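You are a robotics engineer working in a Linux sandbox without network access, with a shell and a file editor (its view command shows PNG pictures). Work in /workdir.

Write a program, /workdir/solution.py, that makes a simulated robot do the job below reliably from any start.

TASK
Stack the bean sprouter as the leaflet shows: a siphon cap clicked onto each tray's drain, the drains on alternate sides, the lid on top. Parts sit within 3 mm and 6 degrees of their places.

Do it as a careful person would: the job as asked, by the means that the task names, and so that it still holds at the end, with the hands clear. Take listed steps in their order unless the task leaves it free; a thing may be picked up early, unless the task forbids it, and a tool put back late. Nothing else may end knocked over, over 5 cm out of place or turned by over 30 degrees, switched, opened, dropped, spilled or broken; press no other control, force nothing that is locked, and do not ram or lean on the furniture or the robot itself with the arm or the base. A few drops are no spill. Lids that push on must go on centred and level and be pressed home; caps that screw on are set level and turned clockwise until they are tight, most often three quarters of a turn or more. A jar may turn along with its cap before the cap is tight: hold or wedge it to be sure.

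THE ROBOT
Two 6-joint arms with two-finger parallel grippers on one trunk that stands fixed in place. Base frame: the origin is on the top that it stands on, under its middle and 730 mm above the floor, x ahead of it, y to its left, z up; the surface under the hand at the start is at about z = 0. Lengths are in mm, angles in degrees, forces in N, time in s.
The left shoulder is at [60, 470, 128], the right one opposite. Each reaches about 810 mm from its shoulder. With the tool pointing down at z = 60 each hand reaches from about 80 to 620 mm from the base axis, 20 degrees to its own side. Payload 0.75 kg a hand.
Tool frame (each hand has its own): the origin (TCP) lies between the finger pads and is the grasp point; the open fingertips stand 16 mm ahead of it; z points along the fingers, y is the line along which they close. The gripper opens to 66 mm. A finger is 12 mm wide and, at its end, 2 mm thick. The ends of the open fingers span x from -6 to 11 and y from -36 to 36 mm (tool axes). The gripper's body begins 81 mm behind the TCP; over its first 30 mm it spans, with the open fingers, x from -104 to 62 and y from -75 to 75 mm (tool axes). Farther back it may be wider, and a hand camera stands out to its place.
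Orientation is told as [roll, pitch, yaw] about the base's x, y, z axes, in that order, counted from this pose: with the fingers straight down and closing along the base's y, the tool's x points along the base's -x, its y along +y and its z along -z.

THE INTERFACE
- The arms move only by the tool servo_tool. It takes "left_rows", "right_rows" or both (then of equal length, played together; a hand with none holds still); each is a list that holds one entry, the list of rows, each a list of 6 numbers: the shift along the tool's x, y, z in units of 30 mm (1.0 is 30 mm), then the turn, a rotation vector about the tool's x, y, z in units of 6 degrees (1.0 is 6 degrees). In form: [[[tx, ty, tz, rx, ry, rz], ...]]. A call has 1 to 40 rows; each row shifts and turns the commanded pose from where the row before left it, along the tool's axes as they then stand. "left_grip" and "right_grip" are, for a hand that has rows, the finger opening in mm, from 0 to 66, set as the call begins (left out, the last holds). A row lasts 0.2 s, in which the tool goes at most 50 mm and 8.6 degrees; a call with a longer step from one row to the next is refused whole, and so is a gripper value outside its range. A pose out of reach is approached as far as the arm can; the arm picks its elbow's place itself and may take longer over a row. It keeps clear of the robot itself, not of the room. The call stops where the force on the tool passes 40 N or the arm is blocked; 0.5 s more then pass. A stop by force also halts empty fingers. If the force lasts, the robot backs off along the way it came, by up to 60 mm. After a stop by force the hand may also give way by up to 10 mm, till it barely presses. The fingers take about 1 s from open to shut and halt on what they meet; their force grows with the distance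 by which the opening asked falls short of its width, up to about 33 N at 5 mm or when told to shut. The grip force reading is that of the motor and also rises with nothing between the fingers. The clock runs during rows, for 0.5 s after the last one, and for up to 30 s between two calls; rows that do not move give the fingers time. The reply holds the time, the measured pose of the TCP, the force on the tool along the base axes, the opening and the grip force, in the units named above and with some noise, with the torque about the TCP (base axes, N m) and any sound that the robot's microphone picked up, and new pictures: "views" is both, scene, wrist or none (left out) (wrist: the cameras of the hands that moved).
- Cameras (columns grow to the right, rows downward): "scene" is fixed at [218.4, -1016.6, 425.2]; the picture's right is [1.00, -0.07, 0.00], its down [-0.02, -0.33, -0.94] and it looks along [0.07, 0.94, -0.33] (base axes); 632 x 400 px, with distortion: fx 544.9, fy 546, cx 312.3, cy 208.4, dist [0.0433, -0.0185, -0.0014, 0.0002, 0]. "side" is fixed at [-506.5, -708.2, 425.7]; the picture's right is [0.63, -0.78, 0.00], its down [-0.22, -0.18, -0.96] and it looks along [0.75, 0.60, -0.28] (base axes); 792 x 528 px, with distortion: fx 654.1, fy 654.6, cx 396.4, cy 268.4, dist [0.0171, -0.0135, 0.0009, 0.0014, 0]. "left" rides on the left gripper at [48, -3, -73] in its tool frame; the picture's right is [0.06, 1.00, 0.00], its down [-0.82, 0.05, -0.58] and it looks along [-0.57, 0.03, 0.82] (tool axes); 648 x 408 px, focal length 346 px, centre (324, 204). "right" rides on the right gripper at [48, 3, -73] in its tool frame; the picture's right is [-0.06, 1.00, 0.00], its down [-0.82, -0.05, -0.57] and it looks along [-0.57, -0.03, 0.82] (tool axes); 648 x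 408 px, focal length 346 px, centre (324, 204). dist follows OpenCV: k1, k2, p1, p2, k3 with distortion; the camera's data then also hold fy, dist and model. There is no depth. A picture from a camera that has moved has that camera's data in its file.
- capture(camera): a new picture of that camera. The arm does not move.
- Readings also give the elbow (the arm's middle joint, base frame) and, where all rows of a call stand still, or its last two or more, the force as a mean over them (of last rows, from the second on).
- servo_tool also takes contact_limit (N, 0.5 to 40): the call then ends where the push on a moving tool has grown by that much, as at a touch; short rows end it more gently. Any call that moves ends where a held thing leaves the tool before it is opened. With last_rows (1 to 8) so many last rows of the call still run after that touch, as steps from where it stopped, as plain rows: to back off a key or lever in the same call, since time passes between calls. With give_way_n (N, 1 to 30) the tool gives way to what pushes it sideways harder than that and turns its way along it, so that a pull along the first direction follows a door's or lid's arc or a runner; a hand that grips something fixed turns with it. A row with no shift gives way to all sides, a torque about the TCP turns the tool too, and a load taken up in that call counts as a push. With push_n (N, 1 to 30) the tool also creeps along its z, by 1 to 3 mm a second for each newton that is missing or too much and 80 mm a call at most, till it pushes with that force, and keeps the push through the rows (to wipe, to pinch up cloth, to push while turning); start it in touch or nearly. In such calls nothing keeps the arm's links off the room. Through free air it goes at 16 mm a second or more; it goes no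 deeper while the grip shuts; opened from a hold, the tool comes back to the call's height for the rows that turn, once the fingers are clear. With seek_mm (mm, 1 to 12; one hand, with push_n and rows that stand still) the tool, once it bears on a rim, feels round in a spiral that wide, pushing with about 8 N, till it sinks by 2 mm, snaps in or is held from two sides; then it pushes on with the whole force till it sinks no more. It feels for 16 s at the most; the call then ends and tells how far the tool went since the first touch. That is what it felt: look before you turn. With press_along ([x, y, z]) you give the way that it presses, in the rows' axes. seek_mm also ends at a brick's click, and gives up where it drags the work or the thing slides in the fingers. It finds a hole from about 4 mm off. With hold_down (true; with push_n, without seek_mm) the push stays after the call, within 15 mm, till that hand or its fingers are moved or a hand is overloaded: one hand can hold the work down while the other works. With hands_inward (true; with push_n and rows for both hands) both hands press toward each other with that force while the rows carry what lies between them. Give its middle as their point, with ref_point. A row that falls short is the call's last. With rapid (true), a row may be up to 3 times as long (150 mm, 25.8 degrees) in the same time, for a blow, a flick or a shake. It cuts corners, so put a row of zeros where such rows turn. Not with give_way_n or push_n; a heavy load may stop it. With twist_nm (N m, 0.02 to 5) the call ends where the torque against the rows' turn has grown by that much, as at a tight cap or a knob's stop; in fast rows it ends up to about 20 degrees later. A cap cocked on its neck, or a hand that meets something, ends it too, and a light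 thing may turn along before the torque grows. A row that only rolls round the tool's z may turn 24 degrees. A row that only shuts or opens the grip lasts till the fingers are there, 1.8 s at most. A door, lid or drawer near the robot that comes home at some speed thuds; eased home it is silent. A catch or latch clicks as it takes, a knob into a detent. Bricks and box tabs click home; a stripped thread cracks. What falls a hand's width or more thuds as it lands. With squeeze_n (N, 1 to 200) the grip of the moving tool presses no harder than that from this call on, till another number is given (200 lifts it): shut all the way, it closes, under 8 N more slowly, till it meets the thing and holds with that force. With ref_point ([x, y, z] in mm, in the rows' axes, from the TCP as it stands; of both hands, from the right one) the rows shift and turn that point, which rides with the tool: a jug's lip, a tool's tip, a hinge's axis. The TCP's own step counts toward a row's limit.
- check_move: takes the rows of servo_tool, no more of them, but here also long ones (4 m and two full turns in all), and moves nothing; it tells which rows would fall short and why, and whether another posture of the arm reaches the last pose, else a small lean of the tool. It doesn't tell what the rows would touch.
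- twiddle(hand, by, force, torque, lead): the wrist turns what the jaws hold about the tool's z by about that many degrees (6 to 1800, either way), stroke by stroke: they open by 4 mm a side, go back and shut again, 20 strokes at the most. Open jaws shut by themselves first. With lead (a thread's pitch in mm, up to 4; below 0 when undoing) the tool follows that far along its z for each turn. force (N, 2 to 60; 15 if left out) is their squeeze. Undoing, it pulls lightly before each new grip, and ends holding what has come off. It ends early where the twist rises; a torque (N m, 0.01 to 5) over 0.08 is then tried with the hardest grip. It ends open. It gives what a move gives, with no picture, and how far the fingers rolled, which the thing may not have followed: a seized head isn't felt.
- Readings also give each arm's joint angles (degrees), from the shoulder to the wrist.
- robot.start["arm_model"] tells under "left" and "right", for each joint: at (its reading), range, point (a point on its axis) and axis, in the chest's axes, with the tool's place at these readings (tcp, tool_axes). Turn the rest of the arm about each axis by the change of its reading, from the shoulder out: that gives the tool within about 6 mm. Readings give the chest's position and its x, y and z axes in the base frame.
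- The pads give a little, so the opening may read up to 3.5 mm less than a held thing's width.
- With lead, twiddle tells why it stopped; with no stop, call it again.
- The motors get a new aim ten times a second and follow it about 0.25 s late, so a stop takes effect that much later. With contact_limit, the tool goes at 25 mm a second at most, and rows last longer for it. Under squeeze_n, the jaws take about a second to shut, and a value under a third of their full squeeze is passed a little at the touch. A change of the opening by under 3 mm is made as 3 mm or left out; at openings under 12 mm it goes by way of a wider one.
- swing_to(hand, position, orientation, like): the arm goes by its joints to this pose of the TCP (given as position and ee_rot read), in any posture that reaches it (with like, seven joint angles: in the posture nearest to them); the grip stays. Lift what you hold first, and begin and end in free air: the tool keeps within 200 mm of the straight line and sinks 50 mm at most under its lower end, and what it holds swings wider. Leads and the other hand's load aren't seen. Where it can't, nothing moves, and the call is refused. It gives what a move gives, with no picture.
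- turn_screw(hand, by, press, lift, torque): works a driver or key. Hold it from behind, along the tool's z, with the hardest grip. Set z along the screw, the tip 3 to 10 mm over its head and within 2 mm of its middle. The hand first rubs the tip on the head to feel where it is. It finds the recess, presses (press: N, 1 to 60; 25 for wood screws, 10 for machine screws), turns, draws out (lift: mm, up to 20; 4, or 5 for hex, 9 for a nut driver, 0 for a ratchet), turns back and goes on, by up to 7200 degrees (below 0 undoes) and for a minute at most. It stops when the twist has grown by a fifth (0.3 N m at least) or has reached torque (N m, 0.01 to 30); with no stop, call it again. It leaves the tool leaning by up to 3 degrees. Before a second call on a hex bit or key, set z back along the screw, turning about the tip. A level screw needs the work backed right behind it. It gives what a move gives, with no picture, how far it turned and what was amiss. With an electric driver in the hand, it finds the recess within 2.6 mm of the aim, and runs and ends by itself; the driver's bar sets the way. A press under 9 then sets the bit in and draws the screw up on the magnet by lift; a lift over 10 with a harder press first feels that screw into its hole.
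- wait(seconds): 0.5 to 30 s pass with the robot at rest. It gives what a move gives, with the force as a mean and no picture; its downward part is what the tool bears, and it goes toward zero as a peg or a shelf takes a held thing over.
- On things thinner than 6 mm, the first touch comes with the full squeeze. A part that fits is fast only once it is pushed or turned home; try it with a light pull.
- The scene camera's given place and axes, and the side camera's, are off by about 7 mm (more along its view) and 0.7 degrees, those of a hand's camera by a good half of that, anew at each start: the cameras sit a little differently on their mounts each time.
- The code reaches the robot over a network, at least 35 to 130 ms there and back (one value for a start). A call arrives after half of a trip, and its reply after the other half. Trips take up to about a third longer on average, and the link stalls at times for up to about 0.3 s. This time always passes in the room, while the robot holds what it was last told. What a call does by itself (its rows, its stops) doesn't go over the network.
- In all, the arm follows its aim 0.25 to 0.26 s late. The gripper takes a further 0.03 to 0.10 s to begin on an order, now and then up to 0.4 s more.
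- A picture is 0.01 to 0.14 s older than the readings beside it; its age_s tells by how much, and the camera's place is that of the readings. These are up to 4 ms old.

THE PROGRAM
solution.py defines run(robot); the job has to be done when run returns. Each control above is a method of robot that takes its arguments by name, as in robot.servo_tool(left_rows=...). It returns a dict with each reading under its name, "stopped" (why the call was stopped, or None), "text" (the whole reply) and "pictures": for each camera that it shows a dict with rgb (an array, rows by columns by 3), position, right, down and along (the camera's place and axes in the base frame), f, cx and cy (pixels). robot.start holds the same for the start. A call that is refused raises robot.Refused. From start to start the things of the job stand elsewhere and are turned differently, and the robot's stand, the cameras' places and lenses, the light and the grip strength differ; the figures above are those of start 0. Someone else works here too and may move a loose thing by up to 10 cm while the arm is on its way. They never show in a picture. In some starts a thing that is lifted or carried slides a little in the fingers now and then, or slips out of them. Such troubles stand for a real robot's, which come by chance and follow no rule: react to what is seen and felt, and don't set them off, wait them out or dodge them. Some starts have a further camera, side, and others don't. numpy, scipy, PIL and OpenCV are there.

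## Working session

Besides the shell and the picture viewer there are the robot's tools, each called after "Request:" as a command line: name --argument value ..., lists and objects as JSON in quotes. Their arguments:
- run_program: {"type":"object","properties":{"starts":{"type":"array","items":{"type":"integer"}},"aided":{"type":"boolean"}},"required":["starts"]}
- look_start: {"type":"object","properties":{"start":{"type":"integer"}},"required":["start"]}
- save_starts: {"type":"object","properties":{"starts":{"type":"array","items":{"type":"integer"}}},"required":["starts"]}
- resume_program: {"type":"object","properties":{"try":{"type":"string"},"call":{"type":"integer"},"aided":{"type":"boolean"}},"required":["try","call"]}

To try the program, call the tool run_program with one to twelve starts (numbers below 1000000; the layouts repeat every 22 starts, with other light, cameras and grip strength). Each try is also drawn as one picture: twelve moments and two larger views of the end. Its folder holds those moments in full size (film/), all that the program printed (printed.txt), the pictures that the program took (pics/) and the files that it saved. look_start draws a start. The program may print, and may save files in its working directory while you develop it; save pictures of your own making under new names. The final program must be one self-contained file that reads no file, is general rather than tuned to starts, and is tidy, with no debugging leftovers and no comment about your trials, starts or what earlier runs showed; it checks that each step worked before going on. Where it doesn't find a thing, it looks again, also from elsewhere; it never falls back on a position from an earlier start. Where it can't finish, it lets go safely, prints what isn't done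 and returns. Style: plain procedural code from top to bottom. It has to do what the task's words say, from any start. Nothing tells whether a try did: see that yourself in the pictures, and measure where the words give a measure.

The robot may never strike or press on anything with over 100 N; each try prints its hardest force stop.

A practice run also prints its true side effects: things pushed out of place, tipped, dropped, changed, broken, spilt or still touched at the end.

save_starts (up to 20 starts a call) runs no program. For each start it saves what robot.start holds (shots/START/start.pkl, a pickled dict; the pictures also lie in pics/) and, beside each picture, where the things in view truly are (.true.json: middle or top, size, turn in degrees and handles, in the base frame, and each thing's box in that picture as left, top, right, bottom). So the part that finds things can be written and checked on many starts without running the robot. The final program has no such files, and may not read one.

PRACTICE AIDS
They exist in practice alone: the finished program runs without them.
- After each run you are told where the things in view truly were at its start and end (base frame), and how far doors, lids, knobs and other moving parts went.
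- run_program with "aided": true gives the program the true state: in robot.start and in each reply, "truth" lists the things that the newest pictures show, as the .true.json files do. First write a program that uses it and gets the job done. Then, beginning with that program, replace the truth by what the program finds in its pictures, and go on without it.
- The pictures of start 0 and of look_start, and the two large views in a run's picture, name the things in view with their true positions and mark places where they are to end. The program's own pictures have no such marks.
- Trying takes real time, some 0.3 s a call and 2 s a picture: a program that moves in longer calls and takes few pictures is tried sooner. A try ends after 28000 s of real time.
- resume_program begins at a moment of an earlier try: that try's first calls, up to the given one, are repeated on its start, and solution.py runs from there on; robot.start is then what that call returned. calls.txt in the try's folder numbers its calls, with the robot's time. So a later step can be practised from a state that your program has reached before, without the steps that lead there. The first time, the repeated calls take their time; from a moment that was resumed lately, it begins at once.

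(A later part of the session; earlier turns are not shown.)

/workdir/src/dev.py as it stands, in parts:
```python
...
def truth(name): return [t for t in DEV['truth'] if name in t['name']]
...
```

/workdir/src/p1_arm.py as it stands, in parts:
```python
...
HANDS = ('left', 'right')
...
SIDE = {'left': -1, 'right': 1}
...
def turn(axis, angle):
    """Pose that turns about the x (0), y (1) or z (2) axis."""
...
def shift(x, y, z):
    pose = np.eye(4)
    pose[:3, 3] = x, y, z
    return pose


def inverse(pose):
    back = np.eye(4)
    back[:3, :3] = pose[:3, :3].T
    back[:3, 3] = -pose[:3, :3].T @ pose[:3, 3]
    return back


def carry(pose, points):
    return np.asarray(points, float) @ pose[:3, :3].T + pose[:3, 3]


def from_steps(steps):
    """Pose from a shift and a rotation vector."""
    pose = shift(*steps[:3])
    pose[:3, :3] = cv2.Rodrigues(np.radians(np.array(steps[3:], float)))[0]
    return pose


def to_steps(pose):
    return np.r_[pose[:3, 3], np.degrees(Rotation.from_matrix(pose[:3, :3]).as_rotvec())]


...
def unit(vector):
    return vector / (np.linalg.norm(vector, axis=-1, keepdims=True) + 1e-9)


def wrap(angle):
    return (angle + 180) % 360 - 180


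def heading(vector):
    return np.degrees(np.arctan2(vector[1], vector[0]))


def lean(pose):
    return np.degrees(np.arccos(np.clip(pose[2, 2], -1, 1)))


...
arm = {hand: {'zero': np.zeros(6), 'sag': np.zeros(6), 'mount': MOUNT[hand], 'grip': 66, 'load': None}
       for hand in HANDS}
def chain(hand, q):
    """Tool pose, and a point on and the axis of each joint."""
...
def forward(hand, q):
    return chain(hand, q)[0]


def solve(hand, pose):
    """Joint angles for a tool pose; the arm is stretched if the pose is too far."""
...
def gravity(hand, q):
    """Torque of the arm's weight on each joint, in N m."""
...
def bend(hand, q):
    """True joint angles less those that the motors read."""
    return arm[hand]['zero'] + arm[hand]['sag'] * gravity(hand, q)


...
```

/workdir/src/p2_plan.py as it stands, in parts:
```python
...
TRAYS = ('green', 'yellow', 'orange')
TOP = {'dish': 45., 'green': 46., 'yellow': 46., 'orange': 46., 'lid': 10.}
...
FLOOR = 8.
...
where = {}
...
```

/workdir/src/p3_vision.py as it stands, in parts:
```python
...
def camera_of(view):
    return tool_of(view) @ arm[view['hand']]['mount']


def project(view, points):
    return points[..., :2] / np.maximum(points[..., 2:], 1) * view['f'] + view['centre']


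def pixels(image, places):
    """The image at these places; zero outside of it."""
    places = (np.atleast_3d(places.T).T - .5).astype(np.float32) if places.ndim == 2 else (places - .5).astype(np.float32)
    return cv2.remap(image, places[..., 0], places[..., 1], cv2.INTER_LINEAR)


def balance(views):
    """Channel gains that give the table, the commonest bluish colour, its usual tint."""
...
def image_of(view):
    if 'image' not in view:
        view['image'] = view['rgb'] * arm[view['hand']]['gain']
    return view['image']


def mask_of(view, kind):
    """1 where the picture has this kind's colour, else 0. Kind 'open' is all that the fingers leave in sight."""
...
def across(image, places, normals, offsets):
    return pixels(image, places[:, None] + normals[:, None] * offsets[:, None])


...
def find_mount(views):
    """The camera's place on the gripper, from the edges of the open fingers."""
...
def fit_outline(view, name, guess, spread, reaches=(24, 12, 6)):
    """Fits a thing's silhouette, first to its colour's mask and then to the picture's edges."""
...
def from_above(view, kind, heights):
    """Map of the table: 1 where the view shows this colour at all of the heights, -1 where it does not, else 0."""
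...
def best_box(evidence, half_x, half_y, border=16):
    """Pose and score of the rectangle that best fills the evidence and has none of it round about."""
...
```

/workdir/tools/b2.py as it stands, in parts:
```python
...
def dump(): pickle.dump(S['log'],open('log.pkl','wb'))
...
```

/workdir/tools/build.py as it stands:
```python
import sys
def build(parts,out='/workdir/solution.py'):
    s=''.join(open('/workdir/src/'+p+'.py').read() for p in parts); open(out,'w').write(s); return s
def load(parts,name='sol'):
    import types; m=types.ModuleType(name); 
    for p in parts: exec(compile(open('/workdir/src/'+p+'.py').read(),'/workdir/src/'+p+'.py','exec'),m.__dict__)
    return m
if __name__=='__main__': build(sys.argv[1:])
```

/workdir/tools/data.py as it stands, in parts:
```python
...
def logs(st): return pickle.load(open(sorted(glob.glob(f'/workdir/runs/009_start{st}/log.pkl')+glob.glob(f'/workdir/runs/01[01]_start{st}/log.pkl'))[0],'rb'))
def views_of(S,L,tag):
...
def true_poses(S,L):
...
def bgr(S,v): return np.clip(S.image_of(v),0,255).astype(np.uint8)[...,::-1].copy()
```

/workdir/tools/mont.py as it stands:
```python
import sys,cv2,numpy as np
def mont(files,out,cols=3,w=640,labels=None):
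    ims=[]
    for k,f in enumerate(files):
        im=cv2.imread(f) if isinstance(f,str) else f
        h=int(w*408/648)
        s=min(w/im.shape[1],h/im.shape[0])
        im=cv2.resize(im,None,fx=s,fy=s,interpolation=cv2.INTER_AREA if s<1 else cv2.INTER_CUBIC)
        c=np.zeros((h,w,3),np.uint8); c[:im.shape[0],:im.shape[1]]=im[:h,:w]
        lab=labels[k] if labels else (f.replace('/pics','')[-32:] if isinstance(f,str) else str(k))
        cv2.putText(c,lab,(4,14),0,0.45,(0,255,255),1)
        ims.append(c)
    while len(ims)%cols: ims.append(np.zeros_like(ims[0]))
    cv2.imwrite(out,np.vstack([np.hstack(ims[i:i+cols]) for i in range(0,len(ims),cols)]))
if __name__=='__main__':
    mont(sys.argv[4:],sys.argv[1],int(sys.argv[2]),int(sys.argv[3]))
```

View /workdir/tmp/a.png

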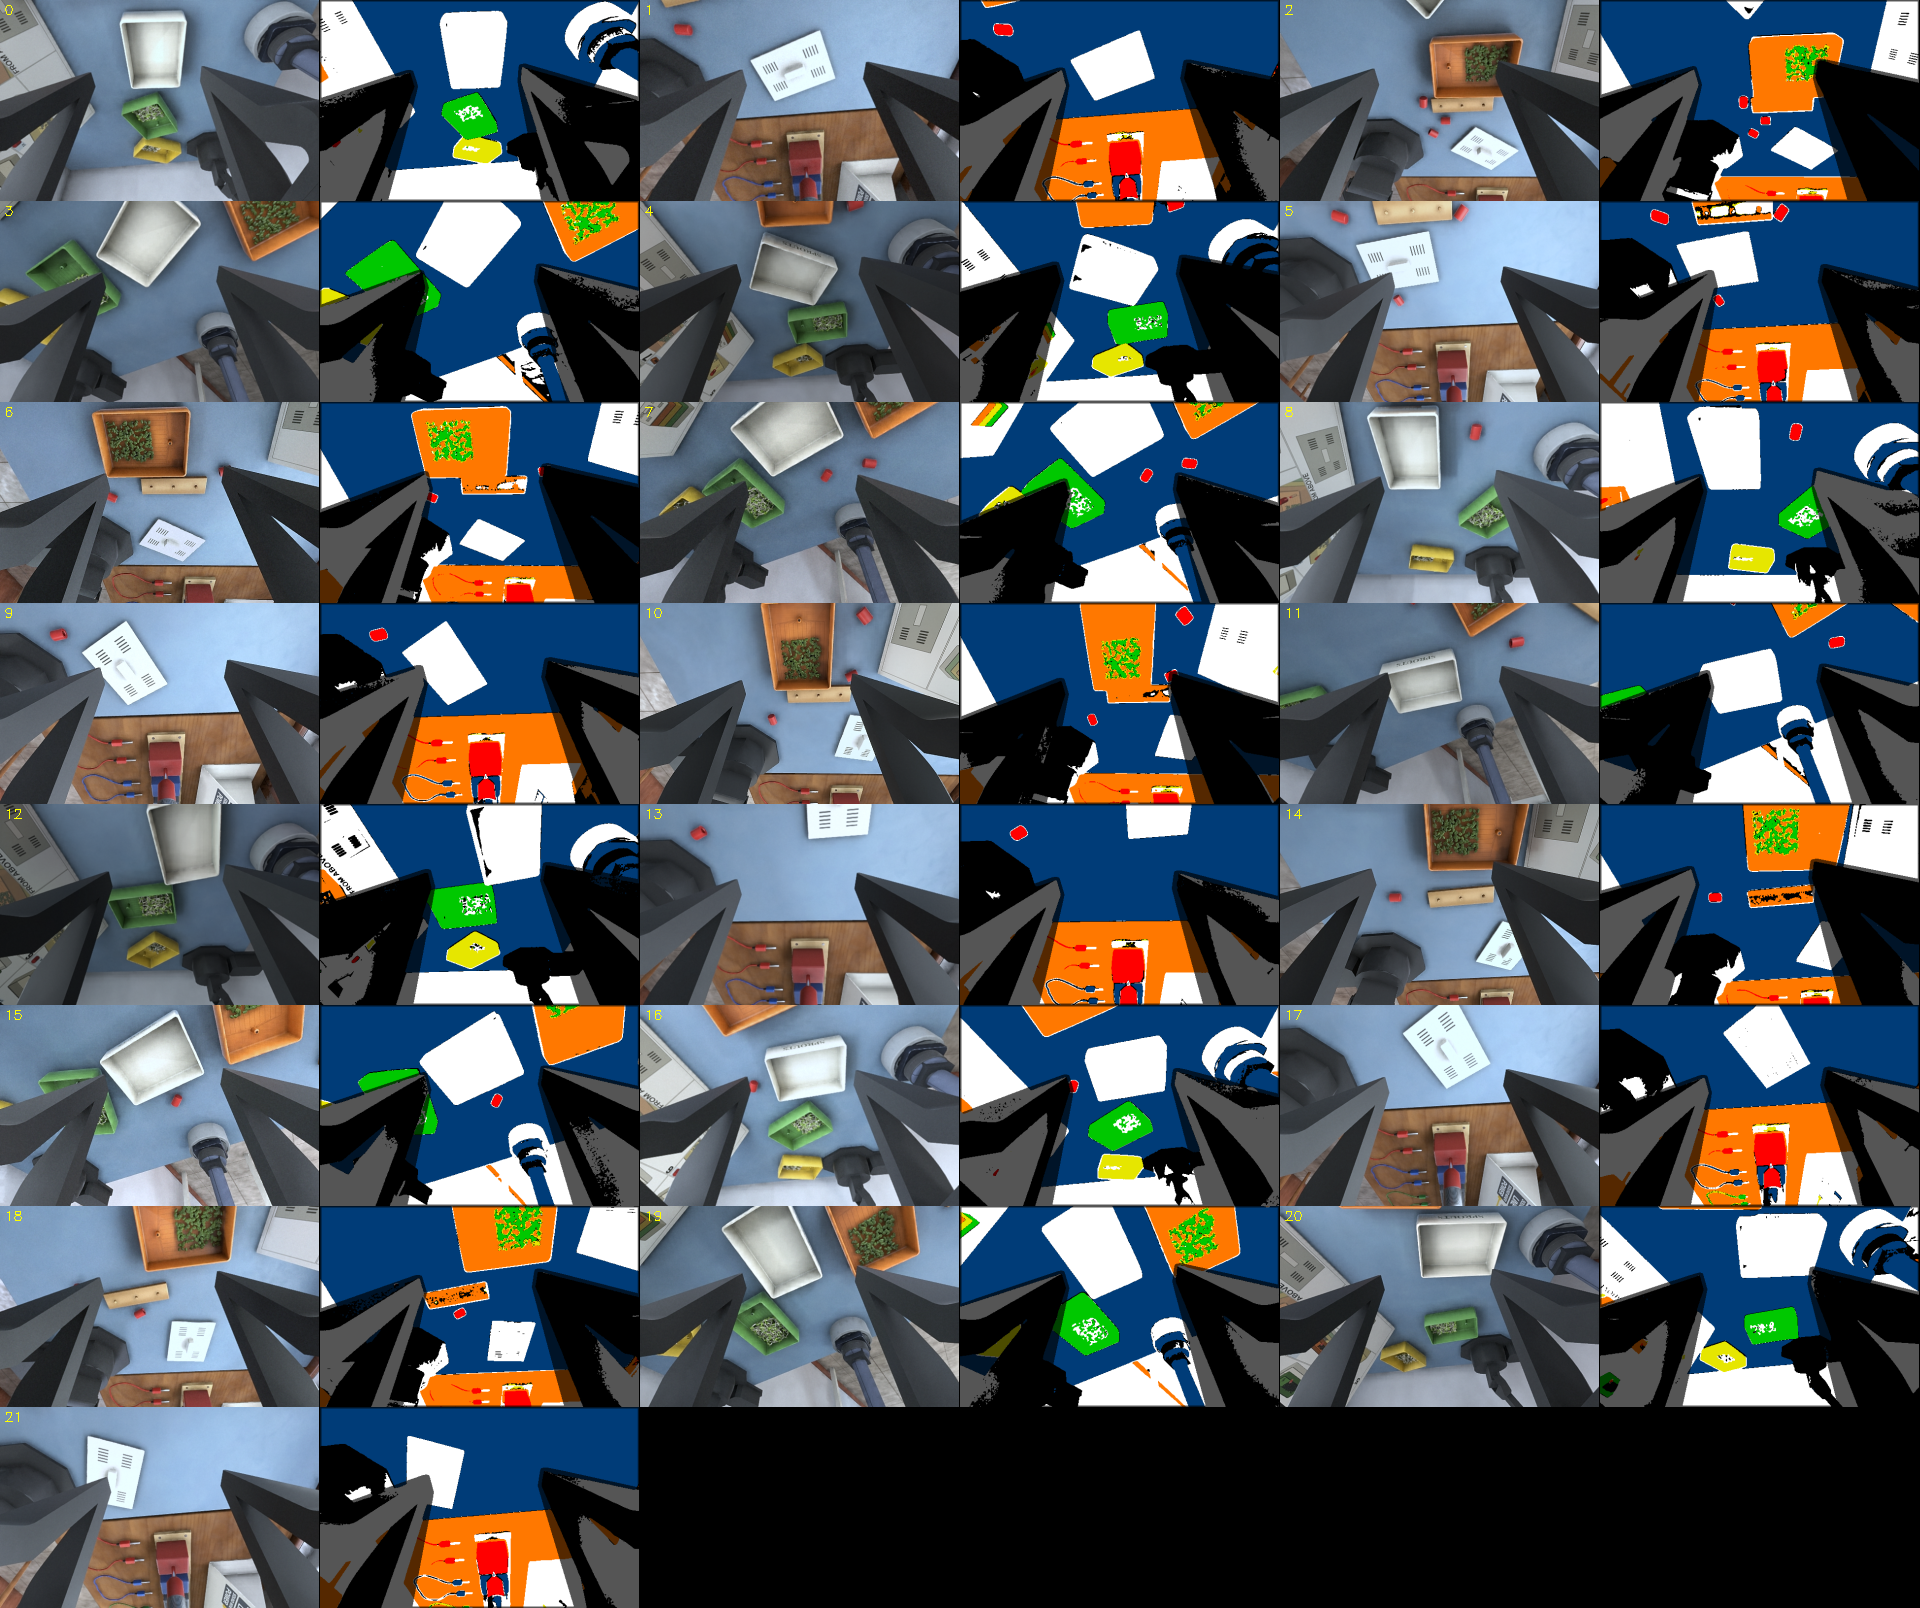

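```bash
cd /workdir; cat > src/p4_survey.py <<'EOF'


def map_of(views, kind, heights):
    maps = np.array([from_above(view, kind, heights) for view in views])
    return maps.sum(0) / (np.abs(maps).sum(0) + .5)


def in_picture(view, point, margin=0):
    seen = carry(inverse(camera_of(view)), point)
    place = project(view, seen)
    return 20 < seen[2] < 520 and (place > margin).all() and (place < 2 * view['centre'] - margin).all()


def good_fits(views, name, guess, spread, reaches=(24, 12, 6)):
    fits = [fit_outline(view, name, guess, spread, reaches) for view in views if in_picture(view, guess[:3, 3], -40)]
    return [fit for fit in fits if fit and fit['match'] > .5 and fit['whole'] > .3]


def facing(pose, like):
    """A box's pose or the same turned half round, whichever is nearer to the other pose."""
    return pose if pose[:3, 0] @ like[:3, 0] > 0 else pose @ turn(2, 180)


# ---------------------------------------------------------------- calibration

SAG_USUAL = np.array([0, 0, -.3, .5, .5, 0])
SAG_SPREAD = np.array([.01, .3, .5, .7, .7, .01])


def calibrate(fits):
    """Finds the joints' zero errors and sag, and the places of the things on the table, that suit all fits."""
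    names = sorted({fit['name'] for fit in fits})
    spread = np.r_[np.tile(np.r_[np.full(6, 2.), SAG_SPREAD], 2), np.full(3 * len(names), 1e3)]
    for tolerance in (300, 100, 30, 12, 12, 12, 12):
        normal = np.diag(1 / spread ** 2)
        pull = np.concatenate([np.r_[arm[hand]['zero'], arm[hand]['sag'] - SAG_USUAL] for hand in HANDS])
        pull = np.r_[pull, np.zeros(3 * len(names))] / spread ** 2
        for fit in fits:
            hand, q = fit['view']['hand'], fit['view']['q']
            pose, points, axes = chain(hand, q + bend(hand, q))
            seen = pose @ arm[hand]['mount'] @ fit['seen']
            turned = seen[:3, :3]
            miss = to_steps(inverse(facing(where[fit['name']], seen)) @ seen)
            by_joint = np.hstack([np.radians(np.cross(axes, seen[:3, 3] - points)) @ turned, axes @ turned]).T
            slope = np.zeros((6, len(spread)))
            first, thing = 12 * HANDS.index(hand), 24 + 3 * names.index(fit['name'])
            slope[:, first:first + 12] = np.hstack([by_joint, by_joint * gravity(hand, q)])
            slope[:3, thing:thing + 2], slope[5, thing + 2] = -turned[:2].T, -1
            noise = np.linalg.inv(fit['information'] + np.eye(6) / 400) + .1 ** 2 * by_joint @ by_joint.T
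            weight = np.linalg.inv(noise)
            fit['misfit'] = miss @ weight @ miss
            weight /= 1 + fit['misfit'] / tolerance
            normal += slope.T @ weight @ slope
            pull += slope.T @ weight @ miss
        step = -np.linalg.solve(normal, pull)
        for hand, change in zip(HANDS, step[:24].reshape(2, 2, 6)):
            arm[hand].update(zero=arm[hand]['zero'] + change[0], sag=arm[hand]['sag'] + change[1])
        for name, (x, y, yaw) in zip(names, step[24:].reshape(-1, 3)):
            where[name] = shift(x, y, 0) @ where[name] @ turn(2, yaw)


def blank_out(evidence, pose, half_x, half_y):
    inside = (np.abs(carry(inverse(pose), GRID)[..., :2]) < [half_x, half_y]).all(2)
    return np.where(inside, 0, evidence).astype(np.float32)


def find_white(views, name):
    """The dish or the lid: of the white rectangles on the table, the one that its outline suits best."""
    evidence, found = map_of(views, 'white', (FLOOR, TOP[name] - 1)), []
    for _ in range(3):
        guess, _ = best_box(evidence, 75, 55)
        evidence = blank_out(evidence, guess, 75, 55)
        fits = good_fits(views, name, guess, (8, 8, 3, 1, 1, 5))
        fits = [fit for fit in fits if abs(fit['pose'][2, 3]) < 12 and lean(fit['pose']) < 5]
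        found.append((sum(fit['whole'] * fit['match'] for fit in fits), guess))
    score, guess = max(found, key=lambda entry: entry[0])
    return guess if score > .6 else None


def sprout_side(views, name, pose):
    """How much more ragged the tray's floor is at its -x end, where the sprouts lie, than at its drain's end."""
    x, y = np.mgrid[22:58:4., -28:29:4.].reshape(2, -1)
    patch, votes = np.column_stack([x, y, np.full(len(x), 14.)]), []
    for view in views:
        camera = camera_of(view)
        eye, ends = carry(inverse(pose), camera[:3, 3]), []
        grey = np.log(image_of(view).mean(2) + 8)
        ragged = np.abs(cv2.GaussianBlur(grey, (0, 0), .9) - cv2.GaussianBlur(grey, (0, 0), 2.5))
        for points in (patch * [-1, 1, 1], patch):
            at_rim = points + (eye - points) * (TOP[name] - 14) / (eye[2] - 14)
            places = project(view, carry(inverse(camera) @ pose, points))
            seen = (np.abs(at_rim[:, :2]) < [68, 48]).all(1) & (pixels(mask_of(view, 'open'), places)[0] > .9)
            if seen.mean() > .3 and eye[2] > 60 and np.linalg.norm(eye) < 480:
                ends.append(np.median(pixels(ragged, places)[0][seen]) + .003)
        if len(ends) == 2:
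            votes.append(np.log(ends[0] / ends[1]))
    return float(np.sum(votes))


def make_sense_of(views):
    """Calibrates both arms on the pictures and notes where the big things are. Gives the names not found."""
    fits = []
    for name in TRAYS:
        where[name], _ = best_box(map_of(views, name, (FLOOR, TOP[name] - 2)), 75, 55)
        fits += good_fits(views, name, where[name], (20, 20, 15, 5, 5, 8), (45, 25, 12, 6))
    calibrate(fits)
    for name in ('dish', 'lid'):
        where.pop(name, None)
        guess = find_white(views, name)
        if guess is not None:
            where[name] = guess
    for _ in range(2):
        fits = [fit for name in TOP if name in where for fit in good_fits(views, name, where[name], (8, 8, 6, 2, 2, 4))]
        calibrate(fits)
    for name in TRAYS:
        if sprout_side(views, name, where[name]) < 0:
            where[name] = where[name] @ turn(2, 180)
    pose, score = best_box(-map_of(views, 'table', (0,)), 210, 96.5)
    where['leaflet'] = facing(pose, turn(2, heading(pose[:3, 3]) - 90))
    evidence = map_of(views, 'rack', (9,))
    for name in TOP:
        evidence = blank_out(evidence, where[name], 80, 60) if name in where else evidence
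    where['rack'], score2 = best_box(evidence, 70, 20)
    return fits,score,score2
EOF
cat > tmp/t.py <<'EOF'
import sys; sys.path.insert(0,'tools')
from data import *
out={}
for st in [int(a) for a in sys.argv[1:]] or range(22):
    S=load(['p1_arm','p2_plan','p3_vision','p4_survey']); L=logs(st); V=views_of(S,L,'survey'); T=true_poses(S,L); t0=time.time()
    for h in S.HANDS:
        W=[v for v in V if v['hand']==h]; S.arm[h]['gain']=S.balance(W); m,f=S.find_mount(W); S.arm[h]['mount']=m
    fits,s1,s2=S.make_sense_of(V); s=''
    for n in ('dish','green','yellow','orange','lid','rack','leaflet'):
        if n not in S.where or n not in T: s+=f' {n[0]}:--'; continue
        w=S.where[n]; w=S.facing(w,T[n]) if n in('dish','lid','rack') else w
        s+=' %s:%4.1f %4.1f %4.1f'%(n[0],*(w[:2,3]-T[n][:2,3]),S.wrap(S.heading(w[:3,0])-S.heading(T[n][:3,0])))
    print(st,s,[sum(f['view']['hand']==h for f in fits) for h in S.HANDS],'mis %.1f %.0f'%(np.median([f['misfit'] for f in fits]),max(f['misfit'] for f in fits)),'%.1f %.1f'%(s1,s2),[round(S.sprout_side(V,n,S.where[n])) for n in S.TRAYS],'%.0fs'%(time.time()-t0))
    pickle.dump(dict(arm=S.arm,where=S.where,fits=[{**f,'view':{k:f['view'][k] for k in('hand','q','f','centre')}} for f in fits]),open(f'tmp/sv{st}.pkl','wb'))
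EOF
export OMP_NUM_THREADS=1; (python3 tmp/t.py 0 1 2 3 4 5 6 7 8 9 10 > tmp/o1 2>&1 & python3 tmp/t.py 11 12 13 14 15 16 17 18 19 20 21 > tmp/o2 2>&1; wait); cat tmp/o1 tmp/o2
```

```text
0  d: 4.2  4.2  1.0 g: 2.0  6.0  0.4 y:-2.4  5.3  0.2 o: 6.6  4.7  0.1 l: 6.5  6.1  0.5 r: 6.0  6.0  0.0 l:11.0  8.0  2.0 [19, 18] mis 5.2 43 0.5 0.8 [6, 10, 7] 4s
1  d: 7.3  1.7  0.7 g: 6.3  4.2  0.7 y: 1.5  3.5  0.1 o:481.1 -474.2 -178.1 l:10.5  1.3  0.5 r: 9.0  3.0 -1.0 l: 9.0  5.0 -1.0 [15, 15] mis 6.4 47 0.5 0.7 [10, 8, 0] 4s
2  d:-1.7  2.0  0.4 g:-2.1  1.2  0.1 y:-1.7  2.0  0.5 o:-1.2  2.0  0.3 l:-2.7  2.2 -0.4 r:-2.0  0.0  0.0 l: 4.0  5.0  2.0 [15, 19] mis 9.7 71 0.5 0.8 [14, 10, 8] 4s
3  d: 2.6  2.2  0.4 g: 2.9  3.5  0.8 y: 0.4  2.8  0.3 o:395.6 -442.1 -1.1 l: 8.1  2.5  0.0 r: 6.0  2.0  0.0 l: 5.0  0.0 -2.0 [14, 14] mis 7.0 41 0.5 0.7 [10, 10, 0] 4s
4  d:-1.2  0.6 -0.3 g:-0.5  0.8 -0.3 y:-0.2 -1.1 -0.1 o:-2.6  0.9 -0.2 l:-3.9 -1.5 -0.6 r:-2.0  2.0  0.0 l:-1.0 -2.0  1.0 [17, 19] mis 4.8 82 0.6 0.8 [6, 10, 10] 4s
5  d: 5.1 -2.2 -0.5 g: 6.1 -2.3 -0.7 y: 7.1 -2.8 -1.0 o: 1.6 -1.7 -0.5 l:-1.7 -3.2 -0.5 r:-2.0 -2.0  0.0 l: 6.0 -6.0  0.0 [18, 17] mis 10.1 281 0.6 0.7 [9, 10, 8] 4s
6  d: 0.4  0.9 -0.4 g: 2.8 -0.1 -1.0 y: 3.1  2.2 -0.9 o:-92.0 -438.0  0.0 l:-4.2 -1.3 -0.3 r:-2.0  2.0  0.0 l: 0.0 -2.0  0.0 [15, 14] mis 4.8 29 0.6 0.7 [9, 8, 0] 4s
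7  d: 1.4  3.8  0.5 g:-0.9  2.5  0.8 y:-3.8  2.3  1.1 o: 4.1  3.7  0.5 l: 4.0  5.3  0.6 r: 2.0  6.0  0.0 l: 2.0  6.0  3.0 [19, 19] mis 7.1 85 0.5 0.8 [11, 7, 7] 4s
8  d: 2.9 -0.8  0.0 g: 1.8 -1.1  0.3 y: 2.1 -1.8  0.2 o: 3.7 -0.8  0.3 l: 5.3 -0.6  0.5 r:-55.0 -310.0 16.0 l: 5.0 -2.0  2.0 [17, 18] mis 6.3 83 0.6 0.5 [6, 12, 7] 4s
9  d: 3.7  1.5  0.4 g: 4.7  2.9 -0.4 y: 2.9  1.6  0.3 o:229.0 -460.0  1.0 l: 4.6  0.4  0.2 r: 2.0  2.0  0.0 l: 5.0  1.0  1.0 [14, 13] mis 4.3 34 0.6 0.7 [13, 10, 0] 4s
10  d:-1.5  0.1 -0.2 g:-2.2  1.9  0.2 y:-3.1  1.1  0.0 o:-2.1  0.9  0.1 l:-3.6  1.2 -0.5 r:-2.0  2.0  0.0 l: 2.0 -1.0  2.0 [19, 21] mis 4.5 53 0.5 0.7 [11, 8, 13] 4s
11  d:-6.6  0.1 -0.6 g:-3.6 -1.1 -0.6 y:-3.7 -3.6 -1.0 o:-191.0 -478.9 -1.6 l:-173.6 461.4 -49.6 r:-13.0  4.0  2.0 l:-9.0 -1.0 -2.0 [20, 10] mis 3.9 143 0.5 0.8 [4, 5, 0] 4s
12  d: 9.5 -1.8 -0.6 g:10.4 -1.5 -0.2 y: 8.9 -2.1 -0.3 o: 7.1 -3.0 -0.1 l: 4.0 -3.3 -0.7 r: 6.0  0.0  0.0 l:14.0 -2.0 -2.0 [18, 18] mis 6.4 41 0.5 0.8 [16, 10, 6] 4s
13  d: 1.0 -3.9 -1.2 g: 3.8 -2.7 -0.5 y: 5.8 -5.1 -0.6 o: 0.6 -2.7 -1.2 l:-2.7 -5.4 -0.3 r:-126.0 -318.0  0.0 l: 7.0 -7.0 -3.0 [18, 20] mis 7.3 83 0.6 0.5 [12, 8, 11] 4s
14  d: 3.4  2.5  0.6 g:-0.9  5.1  0.4 y:-4.5  5.5  1.0 o: 4.3  4.8  0.9 l: 6.4  5.3  1.0 r: 6.0  6.0  0.0 l: 4.0  8.0  0.0 [17, 16] mis 2.9 57 0.5 0.8 [7, 12, 9] 4s
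15  d:-2.3  5.2  1.1 g:-5.4  6.3  0.9 y:-11.2  7.9  1.1 o:214.9 -398.9 -172.9 l: 6.6  6.0  1.5 r: 4.0  4.0  4.0 l:-1.0  8.0  2.0 [14, 13] mis 4.8 78 0.6 0.6 [7, 10, 0] 4s
16  d:-4.4 -1.1  0.2 g:-4.3  0.8  0.0 y:-4.7 -0.2  0.2 o:-160.7 -472.6 -16.6 l:-6.5  0.3  0.3 r:-7.0  1.0 -1.0 l:-2.0 -2.0  2.0 [16, 15] mis 5.1 150 0.5 0.5 [9, 8, 0] 4s
17  d: 0.7 -2.2 -0.2 g: 0.9 -1.0 -0.9 y: 5.2 -3.8 -1.1 o:-147.0 -431.0 -2.0 l:-2.4 -4.6 -1.0 r:18.0 -302.0 -4.0 l: 5.0 -8.0 -3.0 [15, 13] mis 2.8 48 0.5 0.5 [4, 13, 2] 4s
18  d: 0.2  0.6  0.5 g:-0.2  2.5  0.5 y:-1.1  2.3  0.5 o: 2.3  0.9  0.5 l: 1.8  2.1  0.1 r:-48.0 -311.0 -9.0 l: 3.0  4.0  2.0 [18, 19] mis 6.4 71 0.5 0.5 [10, 9, 7] 4s
19  d:-1.1 -1.2  0.1 g:-1.3 -0.9  0.2 y:-1.1 -0.8  0.2 o:380.0 -466.0  5.0 l:-1.9  1.1  0.4 r:-4.0  0.0 -1.0 l: 1.0 -1.0 -2.0 [15, 13] mis 2.2 176 0.6 0.7 [12, 10, 0] 4s
20  d: 4.5  0.5  0.1 g: 0.8  1.0  0.2 y:-1.4  2.7  0.3 o: 5.5  0.2  0.8 l: 3.8  1.2  0.7 r: 6.0  2.0  0.0 l: 3.0  5.0  2.0 [16, 16] mis 8.9 79 0.6 0.7 [4, 5, 11] 4s
21  d: 4.7 -3.6 -0.9 g: 4.9 -3.7 -1.0 y: 6.4 -3.2 -0.4 o: 1.8 -3.4 -0.1 l:-1.5 -3.8 -0.2 r:-2.0 -2.0  0.0 l: 5.0 -8.0 -2.0 [18, 17] mis 4.4 54 0.5 0.8 [6, 11, 7] 4s
```

```bash
cd /workdir; python3 - <<'EOF'
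s=open('src/p4_survey.py').read()
a=s.index('def find_white'); b=s.index('def sprout_side')
s=s[:a]+'''def table_area(views):
    """Map with 1 on the table and 0 beside it."""
    bare = cv2.morphologyEx((map_of(views, 'table', (0,)) > .3).astype(np.uint8), cv2.MORPH_OPEN, np.ones((7, 7)))
    return cv2.fillConvexPoly(np.zeros(bare.shape, np.float32), cv2.convexHull(cv2.findNonZero(bare)), 1)


def find_box(views, name, area, spread):
    """Of the rectangles of a thing's colour on the table, the one that its outline suits best, and those fits."""
    evidence = np.where(area > 0, map_of(views, name, (FLOOR, TOP[name] - 1)), -.5).astype(np.float32)
    best, found = .5, (None, [])
    for _ in range(3):
        guess, score = best_box(evidence, 75, 55)
        if score < .2:
            break
        evidence = blank_out(evidence, guess, 75, 55)
        fits = good_fits(views, name, guess, spread, (45, 24, 12, 6) if spread[0] > 10 else (24, 12, 6))
        fits = [fit for fit in fits if abs(fit['pose'][2, 3]) < 4 * spread[2] and lean(fit['pose']) < 4 * spread[3]]
        score = sum(fit['whole'] * fit['match'] ** 2 for fit in fits)
        if score > best:
            best, found = score, (guess, fits)
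    return found


'''+s[b:]
a=s.index('    fits = []\n    for name in TRAYS'); b=s.index('    for _ in range(2):')
s=s[:a]+'''    fits = []
    for names, spread in ((TRAYS, (20, 20, 15, 5, 5, 8)), (('dish', 'lid'), (8, 8, 4, 1.5, 1.5, 5))):
        area = table_area(views)
        for name in names:
            where[name], found = find_box(views, name, area, spread)
            fits += found
            if not found:
                del where[name]
        calibrate(fits)
'''+s[b:]
s=s.replace("evidence = map_of(views, 'rack', (9,))","evidence = np.where(area > 0, map_of(views, 'rack', (9,)), -.5)")
open('src/p4_survey.py','w').write(s)
EOF
cp tmp/t.py tools/ev_survey.py
export OMP_NUM_THREADS=1; (python3 tmp/t.py 0 1 2 3 4 5 6 7 8 9 10 > tmp/o1 2>&1 & python3 tmp/t.py 11 12 13 14 15 16 17 18 19 20 21 > tmp/o2 2>&1; wait); cat tmp/o1 tmp/o2
cat > tools/glob_cal.py <<'EOF'
import sys; sys.path.insert(0,'tools')
from data import *
S=load(['p1_arm','p2_plan','p3_vision','p4_survey']); globals().update({k:v for k,v in S.__dict__.items() if k[0]!='_'})
try: TR=pickle.load(open('tmp/truth.pkl','rb'))
except: TR={st:true_poses(S,logs(st)) for st in range(22)}; pickle.dump(TR,open('tmp/truth.pkl','wb'))
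D={st:pickle.load(open(f'tmp/sv{st}.pkl','rb')) for st in range(22)}
R={n:[] for n in TOP}
# truth-anchored, per arm
def solve_arm(st,h,feat,sig):
    F=[f for f in D[st]['fits'] if f['view']['hand']==h and f['whole']>.45]; x=np.zeros(len(sig)); names=list(TOP)
    X=[feat(h,f['view']['q']) for f in F]; nq=X[0].shape[1]
    def res(x,f,Xf):
        q=f['view']['q']+Xf@x[:nq]; d=x[nq+6:].reshape(-1,3)[names.index(f['name'])]
        seen=forward(h,q)@D[st]['arm'][h]['mount']@from_steps(x[nq:nq+6])@f['seen']
        return to_steps(inverse(facing(TR[st][f['name']],seen)@shift(d[0],d[1],0)@turn(2,d[2]))@seen)
    for it in range(4):
        H=np.diag(1/sig**2); g=x/sig**2; out=[]
        for f,Xf in zip(F,X):
            r=res(x,f,Xf); q=f['view']['q']+Xf@x[:nq]; pose,pts,ax=chain(h,q); C=pose@D[st]['arm'][h]['mount']; seen=C@f['seen']; T=seen[:3,:3]
            Jq=np.hstack([np.radians(np.cross(ax,seen[:3,3]-pts))@T,ax@T]).T; A=C[:3,:3].T
            Jm=np.vstack([np.hstack([A@T,np.zeros((3,3))]),np.hstack([np.radians(np.cross(A,seen[:3,3]-C[:3,3]))@T,A@T])]).T
            Jo=np.zeros((6,15)); k=3*names.index(f['name']); s=np.sign(TR[st][f['name']][:3,0]@T[:,0]); Jo[0,k]=Jo[1,k+1]=Jo[5,k+2]=-1
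            J=np.hstack([Jq@Xf,Jm,Jo]); W=np.linalg.inv(np.linalg.inv(f['information']+np.eye(6)/400)+.01*Jq@Jq.T); m=r@W@r; W=W/(1+m/(12 if it>1 else 300))
            H+=J.T@W@J; g+=J.T@W@r; out.append((f['name'],m,r,T@r[:3]@unit(seen[:3,3]-C[:3,3]),f['seen'][2,3]))
        x=x-np.linalg.solve(H,g)
    return x,out
def f1(h,q): return np.hstack([np.eye(6),np.diag(gravity(h,q))])
def f2(h,q): return np.hstack([np.eye(6),np.diag(gravity(h,q)),np.diag(np.radians(q-[40*SIDE[h],0,80,0,95,0]))])
def f3(h,q): return np.hstack([np.eye(6),np.diag(gravity(h,q)),np.diag(np.tanh(gravity(h,q)/.05))])
if __name__=='__main__':
  for name,feat,s in (('base',f1,np.r_[np.full(6,2.),.01,.5,.7,1,1,.01]),('slope',f2,np.r_[np.full(6,2.),.01,.5,.7,1,1,.01,np.full(6,.7)]),('lash',f3,np.r_[np.full(6,2.),.01,.5,.7,1,1,.01,np.full(6,.3)])):
   for ms in (.01,1):
    sig=np.r_[s,np.array([3,3,3,.3,.3,.3])*ms,np.full(15,.3)]; Xs=[];O=[]
    for st in range(22):
        for h in HANDS: x,o=solve_arm(st,h,feat,sig); Xs.append(x); O+=o
    Xs=np.array(Xs); n=len(s)+6; print(name,ms,'misfit',np.percentile([o[1] for o in O],[50,75,90])); print('  mean',Xs.mean(0)[:n]); print('  sd  ',Xs.std(0)[:n])
    print('  depth res',{k:round(float(np.median([o[3] for o in O if o[0]==k])),2) for k in TOP},'z',{k:round(float(np.median([o[2][2] for o in O if o[0]==k])),2) for k in TOP})
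EOF
python3 tools/glob_cal.py
```

```text
0  d: 4.3  4.4  1.0 g: 2.1  6.2  0.4 y:-2.5  5.4  0.2 o: 6.7  5.0  0.1 l: 6.8  6.2  0.6 r: 6.0  6.0  0.0 l:11.0  8.0  2.0 [19, 18] mis 4.9 48 0.5 0.8 [6, 10, 7] 6s
1  d: 6.5  0.6  0.7 g: 5.5  3.2  0.8 y: 0.8  3.1  0.2 o: 6.4 -1.9  0.3 l: 9.1  0.2  0.6 r: 9.0  3.0 -1.0 l: 9.0  1.0 -1.0 [19, 18] mis 11.3 54 0.6 0.8 [10, 8, 10] 6s
2  d:-1.7  2.1  0.4 g:-2.2  1.4  0.1 y:-1.7  2.1  0.4 o:-1.3  2.2  0.3 l:-2.7  2.4 -0.4 r:-2.0  0.0  0.0 l: 4.0  5.0  2.0 [15, 19] mis 10.6 72 0.5 0.8 [13, 10, 8] 5s
3  d: 2.2  1.8  0.5 g: 2.4  3.4  0.8 y:-0.1  2.8  0.4 o: 5.0  0.7  0.6 l: 7.3  1.7  0.1 r: 6.0  2.0  0.0 l: 5.0  0.0 -2.0 [17, 19] mis 5.1 41 0.5 0.7 [10, 10, 7] 5s
4  d:-1.0  0.5 -0.3 g:-0.4  0.9 -0.3 y:-0.1 -1.0 -0.1 o:-2.5  0.8 -0.2 l:-3.8 -1.6 -0.6 r:-2.0  2.0  0.0 l:-1.0 -2.0  1.0 [17, 19] mis 4.4 82 0.6 0.8 [6, 10, 10] 5s
5  d: 5.0 -2.2 -0.5 g: 6.0 -2.3 -0.7 y: 7.0 -2.8 -1.0 o: 1.6 -1.7 -0.5 l:-1.7 -3.2 -0.5 r:-2.0 -2.0  0.0 l: 6.0 -6.0  0.0 [18, 17] mis 10.3 269 0.6 0.7 [9, 10, 8] 5s
Traceback (most recent call last):
  File "/workdir/tmp/t.py", line 8, in <module>
    fits,s1,s2=S.make_sense_of(V); s=''
               ~~~~~~~~~~~~~~~^^^
  File "/workdir/src/p4_survey.py", line 125, in make_sense_of
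    if sprout_side(views, name, where[name]) < 0:
                                ~~~~~^^^^^^
KeyError: 'green'
Traceback (most recent call last):
  File "/workdir/tmp/t.py", line 8, in <module>
    fits,s1,s2=S.make_sense_of(V); s=''
               ~~~~~~~~~~~~~~~^^^
  File "/workdir/src/p4_survey.py", line 125, in make_sense_of
    if sprout_side(views, name, where[name]) < 0:
                                ~~~~~^^^^^^
KeyError: 'orange'
base 0.01 misfit [ 8.71 20.06 34.45]
  mean [-0.08 -0.03  0.68  0.34 -0.09  0.53  0.    0.01 -0.17 -0.12 -0.    0.   -0.   -0.    0.   -0.    0.    0.  ]
  sd   [0.89 1.08 0.97 2.28 1.51 2.07 0.   0.08 0.16 0.3  0.67 0.   0.   0.   0.   0.   0.   0.  ]
  depth res {'dish': -1.14, 'green': 2.78, 'yellow': -0.69, 'orange': 2.16, 'lid': -0.5} z {'dish': 0.9, 'green': -2.26, 'yellow': 0.62, 'orange': -1.95, 'lid': 0.4}
base 1 misfit [ 7.61 17.08 32.97]
  mean [-0.07 -0.12  0.32  0.33  0.01  0.49  0.    0.02 -0.09  0.09  0.09  0.   -0.43 -0.8   0.68 -0.06  0.04  0.04]
  sd   [0.9  1.1  0.8  2.27 1.39 1.99 0.   0.08 0.15 0.37 0.67 0.   1.12 1.34 1.07 0.12 0.16 0.11]
  depth res {'dish': -1.08, 'green': 2.45, 'yellow': -0.63, 'orange': 1.98, 'lid': -0.39} z {'dish': 1.01, 'green': -1.89, 'yellow': 0.51, 'orange': -1.82, 'lid': 0.48}
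slope 0.01 misfit [ 7.43 18.34 31.92]
  mean [-0.08  0.09  0.48  0.34 -0.11  0.53  0.   -0.02 -0.11 -0.16  0.01 -0.    0.09  0.03 -0.14  0.01 -0.02  0.02 -0.   -0.    0.   -0.    0.    0.  ]
  sd   [0.93 1.02 0.92 2.31 1.48 2.08 0.   0.11 0.16 0.25 0.49 0.   0.36 0.22 0.43 0.2  0.42 0.06 0.   0.   0.   0.   0.   0.  ]
  depth res {'dish': -1.11, 'green': 2.62, 'yellow': -0.7, 'orange': 2.09, 'lid': -0.51} z {'dish': 0.89, 'green': -2.16, 'yellow': 0.6, 'orange': -1.88, 'lid': 0.41}
slope 1 misfit [ 6.83 15.57 29.32]
  mean [-0.08 -0.02  0.28  0.33 -0.02  0.48  0.   -0.   -0.07  0.    0.11  0.    0.06  0.05 -0.06 -0.04 -0.02  0.02 -0.43 -0.65  0.55 -0.05  0.04  0.04]
  sd   [0.92 1.04 0.82 2.3  1.27 2.   0.   0.11 0.17 0.2  0.39 0.   0.36 0.23 0.43 0.22 0.36 0.06 1.1  1.32 1.2  0.12 0.16 0.11]
  depth res {'dish': -1.14, 'green': 2.34, 'yellow': -0.56, 'orange': 1.97, 'lid': -0.37} z {'dish': 0.93, 'green': -1.86, 'yellow': 0.49, 'orange': -1.77, 'lid': 0.43}
lash 0.01 misfit [ 8.63 19.53 33.51]
  mean [-0.08 -0.02  0.73  0.34 -0.08  0.52  0.    0.01 -0.19  0.26 -0.19  0.    0.   -0.    0.02 -0.07  0.04  0.   -0.   -0.    0.   -0.    0.    0.  ]
  sd   [0.9  1.05 1.04 2.29 1.51 2.07 0.   0.08 0.18 0.4  0.58 0.   0.   0.02 0.02 0.06 0.09 0.01 0.   0.   0.   0.   0.   0.  ]
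  depth res {'dish': -1.13, 'green': 2.81, 'yellow': -0.74, 'orange': 2.16, 'lid': -0.45} z {'dish': 0.86, 'green': -2.26, 'yellow': 0.65, 'orange': -1.87, 'lid': 0.39}
lash 1 misfit [ 7.49 16.9  32.32]
  mean [-0.07 -0.11  0.37  0.33  0.03  0.49  0.    0.01 -0.12  0.1  -0.1   0.    0.   -0.    0.01  0.01  0.05  0.   -0.42 -0.84  0.8  -0.07  0.04  0.05]
  sd   [0.91 1.07 0.87 2.27 1.37 2.   0.   0.08 0.18 0.4  0.58 0.   0.   0.02 0.02 0.06 0.1  0.01 1.13 1.36 1.17 0.12 0.16 0.11]
  depth res {'dish': -1.09, 'green': 2.34, 'yellow': -0.56, 'orange': 1.99, 'lid': -0.31} z {'dish': 0.97, 'green': -1.98, 'yellow': 0.54, 'orange': -1.86, 'lid': 0.47}
```

```bash
cd /workdir; cat > tmp/t.py <<'EOF'
import sys; sys.path.insert(0,'tools')
from data import *
ims=[]
for st in (0,2):
    S=load(['p1_arm','p2_plan','p3_vision','p4_survey']); L=logs(st); V=views_of(S,L,'survey'); D=pickle.load(open(f'tmp/sv{st}.pkl','rb')); S.arm.update(D['arm'])
    for n in ('green','yellow','orange','dish'):
        f=max([f for f in D['fits'] if f['name']==n],key=lambda f:f['whole']); v=[v for v in V if np.allclose(v['q'],f['view']['q'])][0]
        im=bgr(S,v); c=f['edges'].mean(0).astype(int); x0,y0=max(0,c[0]-115),max(0,c[1]-100); k=4 if 0 else 2
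        crop=cv2.resize(im[y0:y0+200,x0:x0+240],None,fx=2,fy=2,interpolation=cv2.INTER_CUBIC)
        for e,m in zip(f['edges'][::3],f['miss'][::3]): cv2.circle(crop,tuple(((e-[x0,y0])*2-.5).round().astype(int)),1,(0,0,255),-1)
        c=np.zeros((400,480,3),np.uint8); c[:crop.shape[0],:crop.shape[1]]=crop; ims.append(c)
        # mean profiles for rim edges and for low edges
        img=S.image_of(v); offs=np.arange(-5,4.1,1)
        for lab,sel in (('rim',f['points'][:,2]>42),('low',f['points'][:,2]<8),('side',(f['points'][:,2]>10)&(f['points'][:,2]<40))):
            if sel.sum()>5 and st==0:
                p=S.across(img,f['edges'][sel],f['normals'][sel],offs).mean(0); print(n,lab,sel.sum(),'miss %.2f'%f['miss'][sel].mean()); print(p.T.round().astype(int))
cv2.imwrite('tmp/a.png',np.vstack([np.hstack(ims[:4]),np.hstack(ims[4:])]))
EOF
OMP_NUM_THREADS=1 python3 tmp/t.py
```

```text
green rim 139 miss -0.01
[[ 81  92 103 110 109  99  88  84  79  77]
 [124 138 151 158 155 140 122 111 101  97]
 [ 71  82  93 101 105 103 101 106 109 112]]
green low 40 miss 0.01
[[114 111 113 119 119  98  77  76  80  82]
 [167 161 161 164 159 131 103  98 100 103]
 [114 117 127 141 148 131 113 114 119 123]]
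green side 6 miss -0.00
[[129 129 128 127 124 106  88  85  87  89]
 [182 181 180 178 169 144 117 109 110 112]
 [124 125 128 133 138 131 122 126 131 134]]
yellow rim 59 miss 0.06
[[199 202 204 208 204 162 114  99  97  97]
 [177 181 184 192 194 162 125 118 119 120]
 [ 70  73  77  95 123 128 125 137 145 146]]
yellow low 57 miss 0.02
[[158 151 146 142 132 102  70  63  66  71]
 [145 138 134 132 127 103  77  74  80  86]
 [ 69  69  71  79  89  84  76  84  93 100]]
yellow side 12 miss -0.11
[[194 196 195 193 181 140 100  88  87  87]
 [178 180 179 179 172 140 109 103 105 106]
 [ 82  83  86  94 110 110 108 118 126 128]]
orange rim 62 miss 0.19
[[143 149 157 163 167 185 198 182 166 163]
 [ 80  85  92 100 112 145 178 176 169 170]
 [ 40  44  50  59  75 119 164 172 172 178]]
orange low 41 miss 0.08
[[99 92 86 82 78 73 63 54 55 57]
 [63 58 56 55 56 61 60 59 63 68]
 [41 38 38 41 47 59 65 69 75 81]]
orange side 12 miss -0.51
[[142 139 136 132 126 115  98  87  83  82]
 [ 92  90  88  88  91  94  93  92  93  94]
 [ 57  56  57  62  75  90 101 106 110 111]]
dish rim 126 miss -0.01
[[206 210 219 230 223 161  99  84  85  86]
 [216 221 233 248 241 175 113 101 105 106]
 [213 221 236 255 252 186 126 120 125 127]]
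dish low 42 miss -0.01
[[152 145 140 134 127 101  76  73  77  81]
 [162 156 152 148 142 116  90  88  93  98]
 [170 165 163 162 158 132 106 105 111 118]]
dish side 10 miss 1.08
[[214 211 205 192 173 133  93  82  84  87]
 [228 225 218 205 187 147 107  99 102 105]
 [233 230 225 215 201 163 125 118 123 126]]
```

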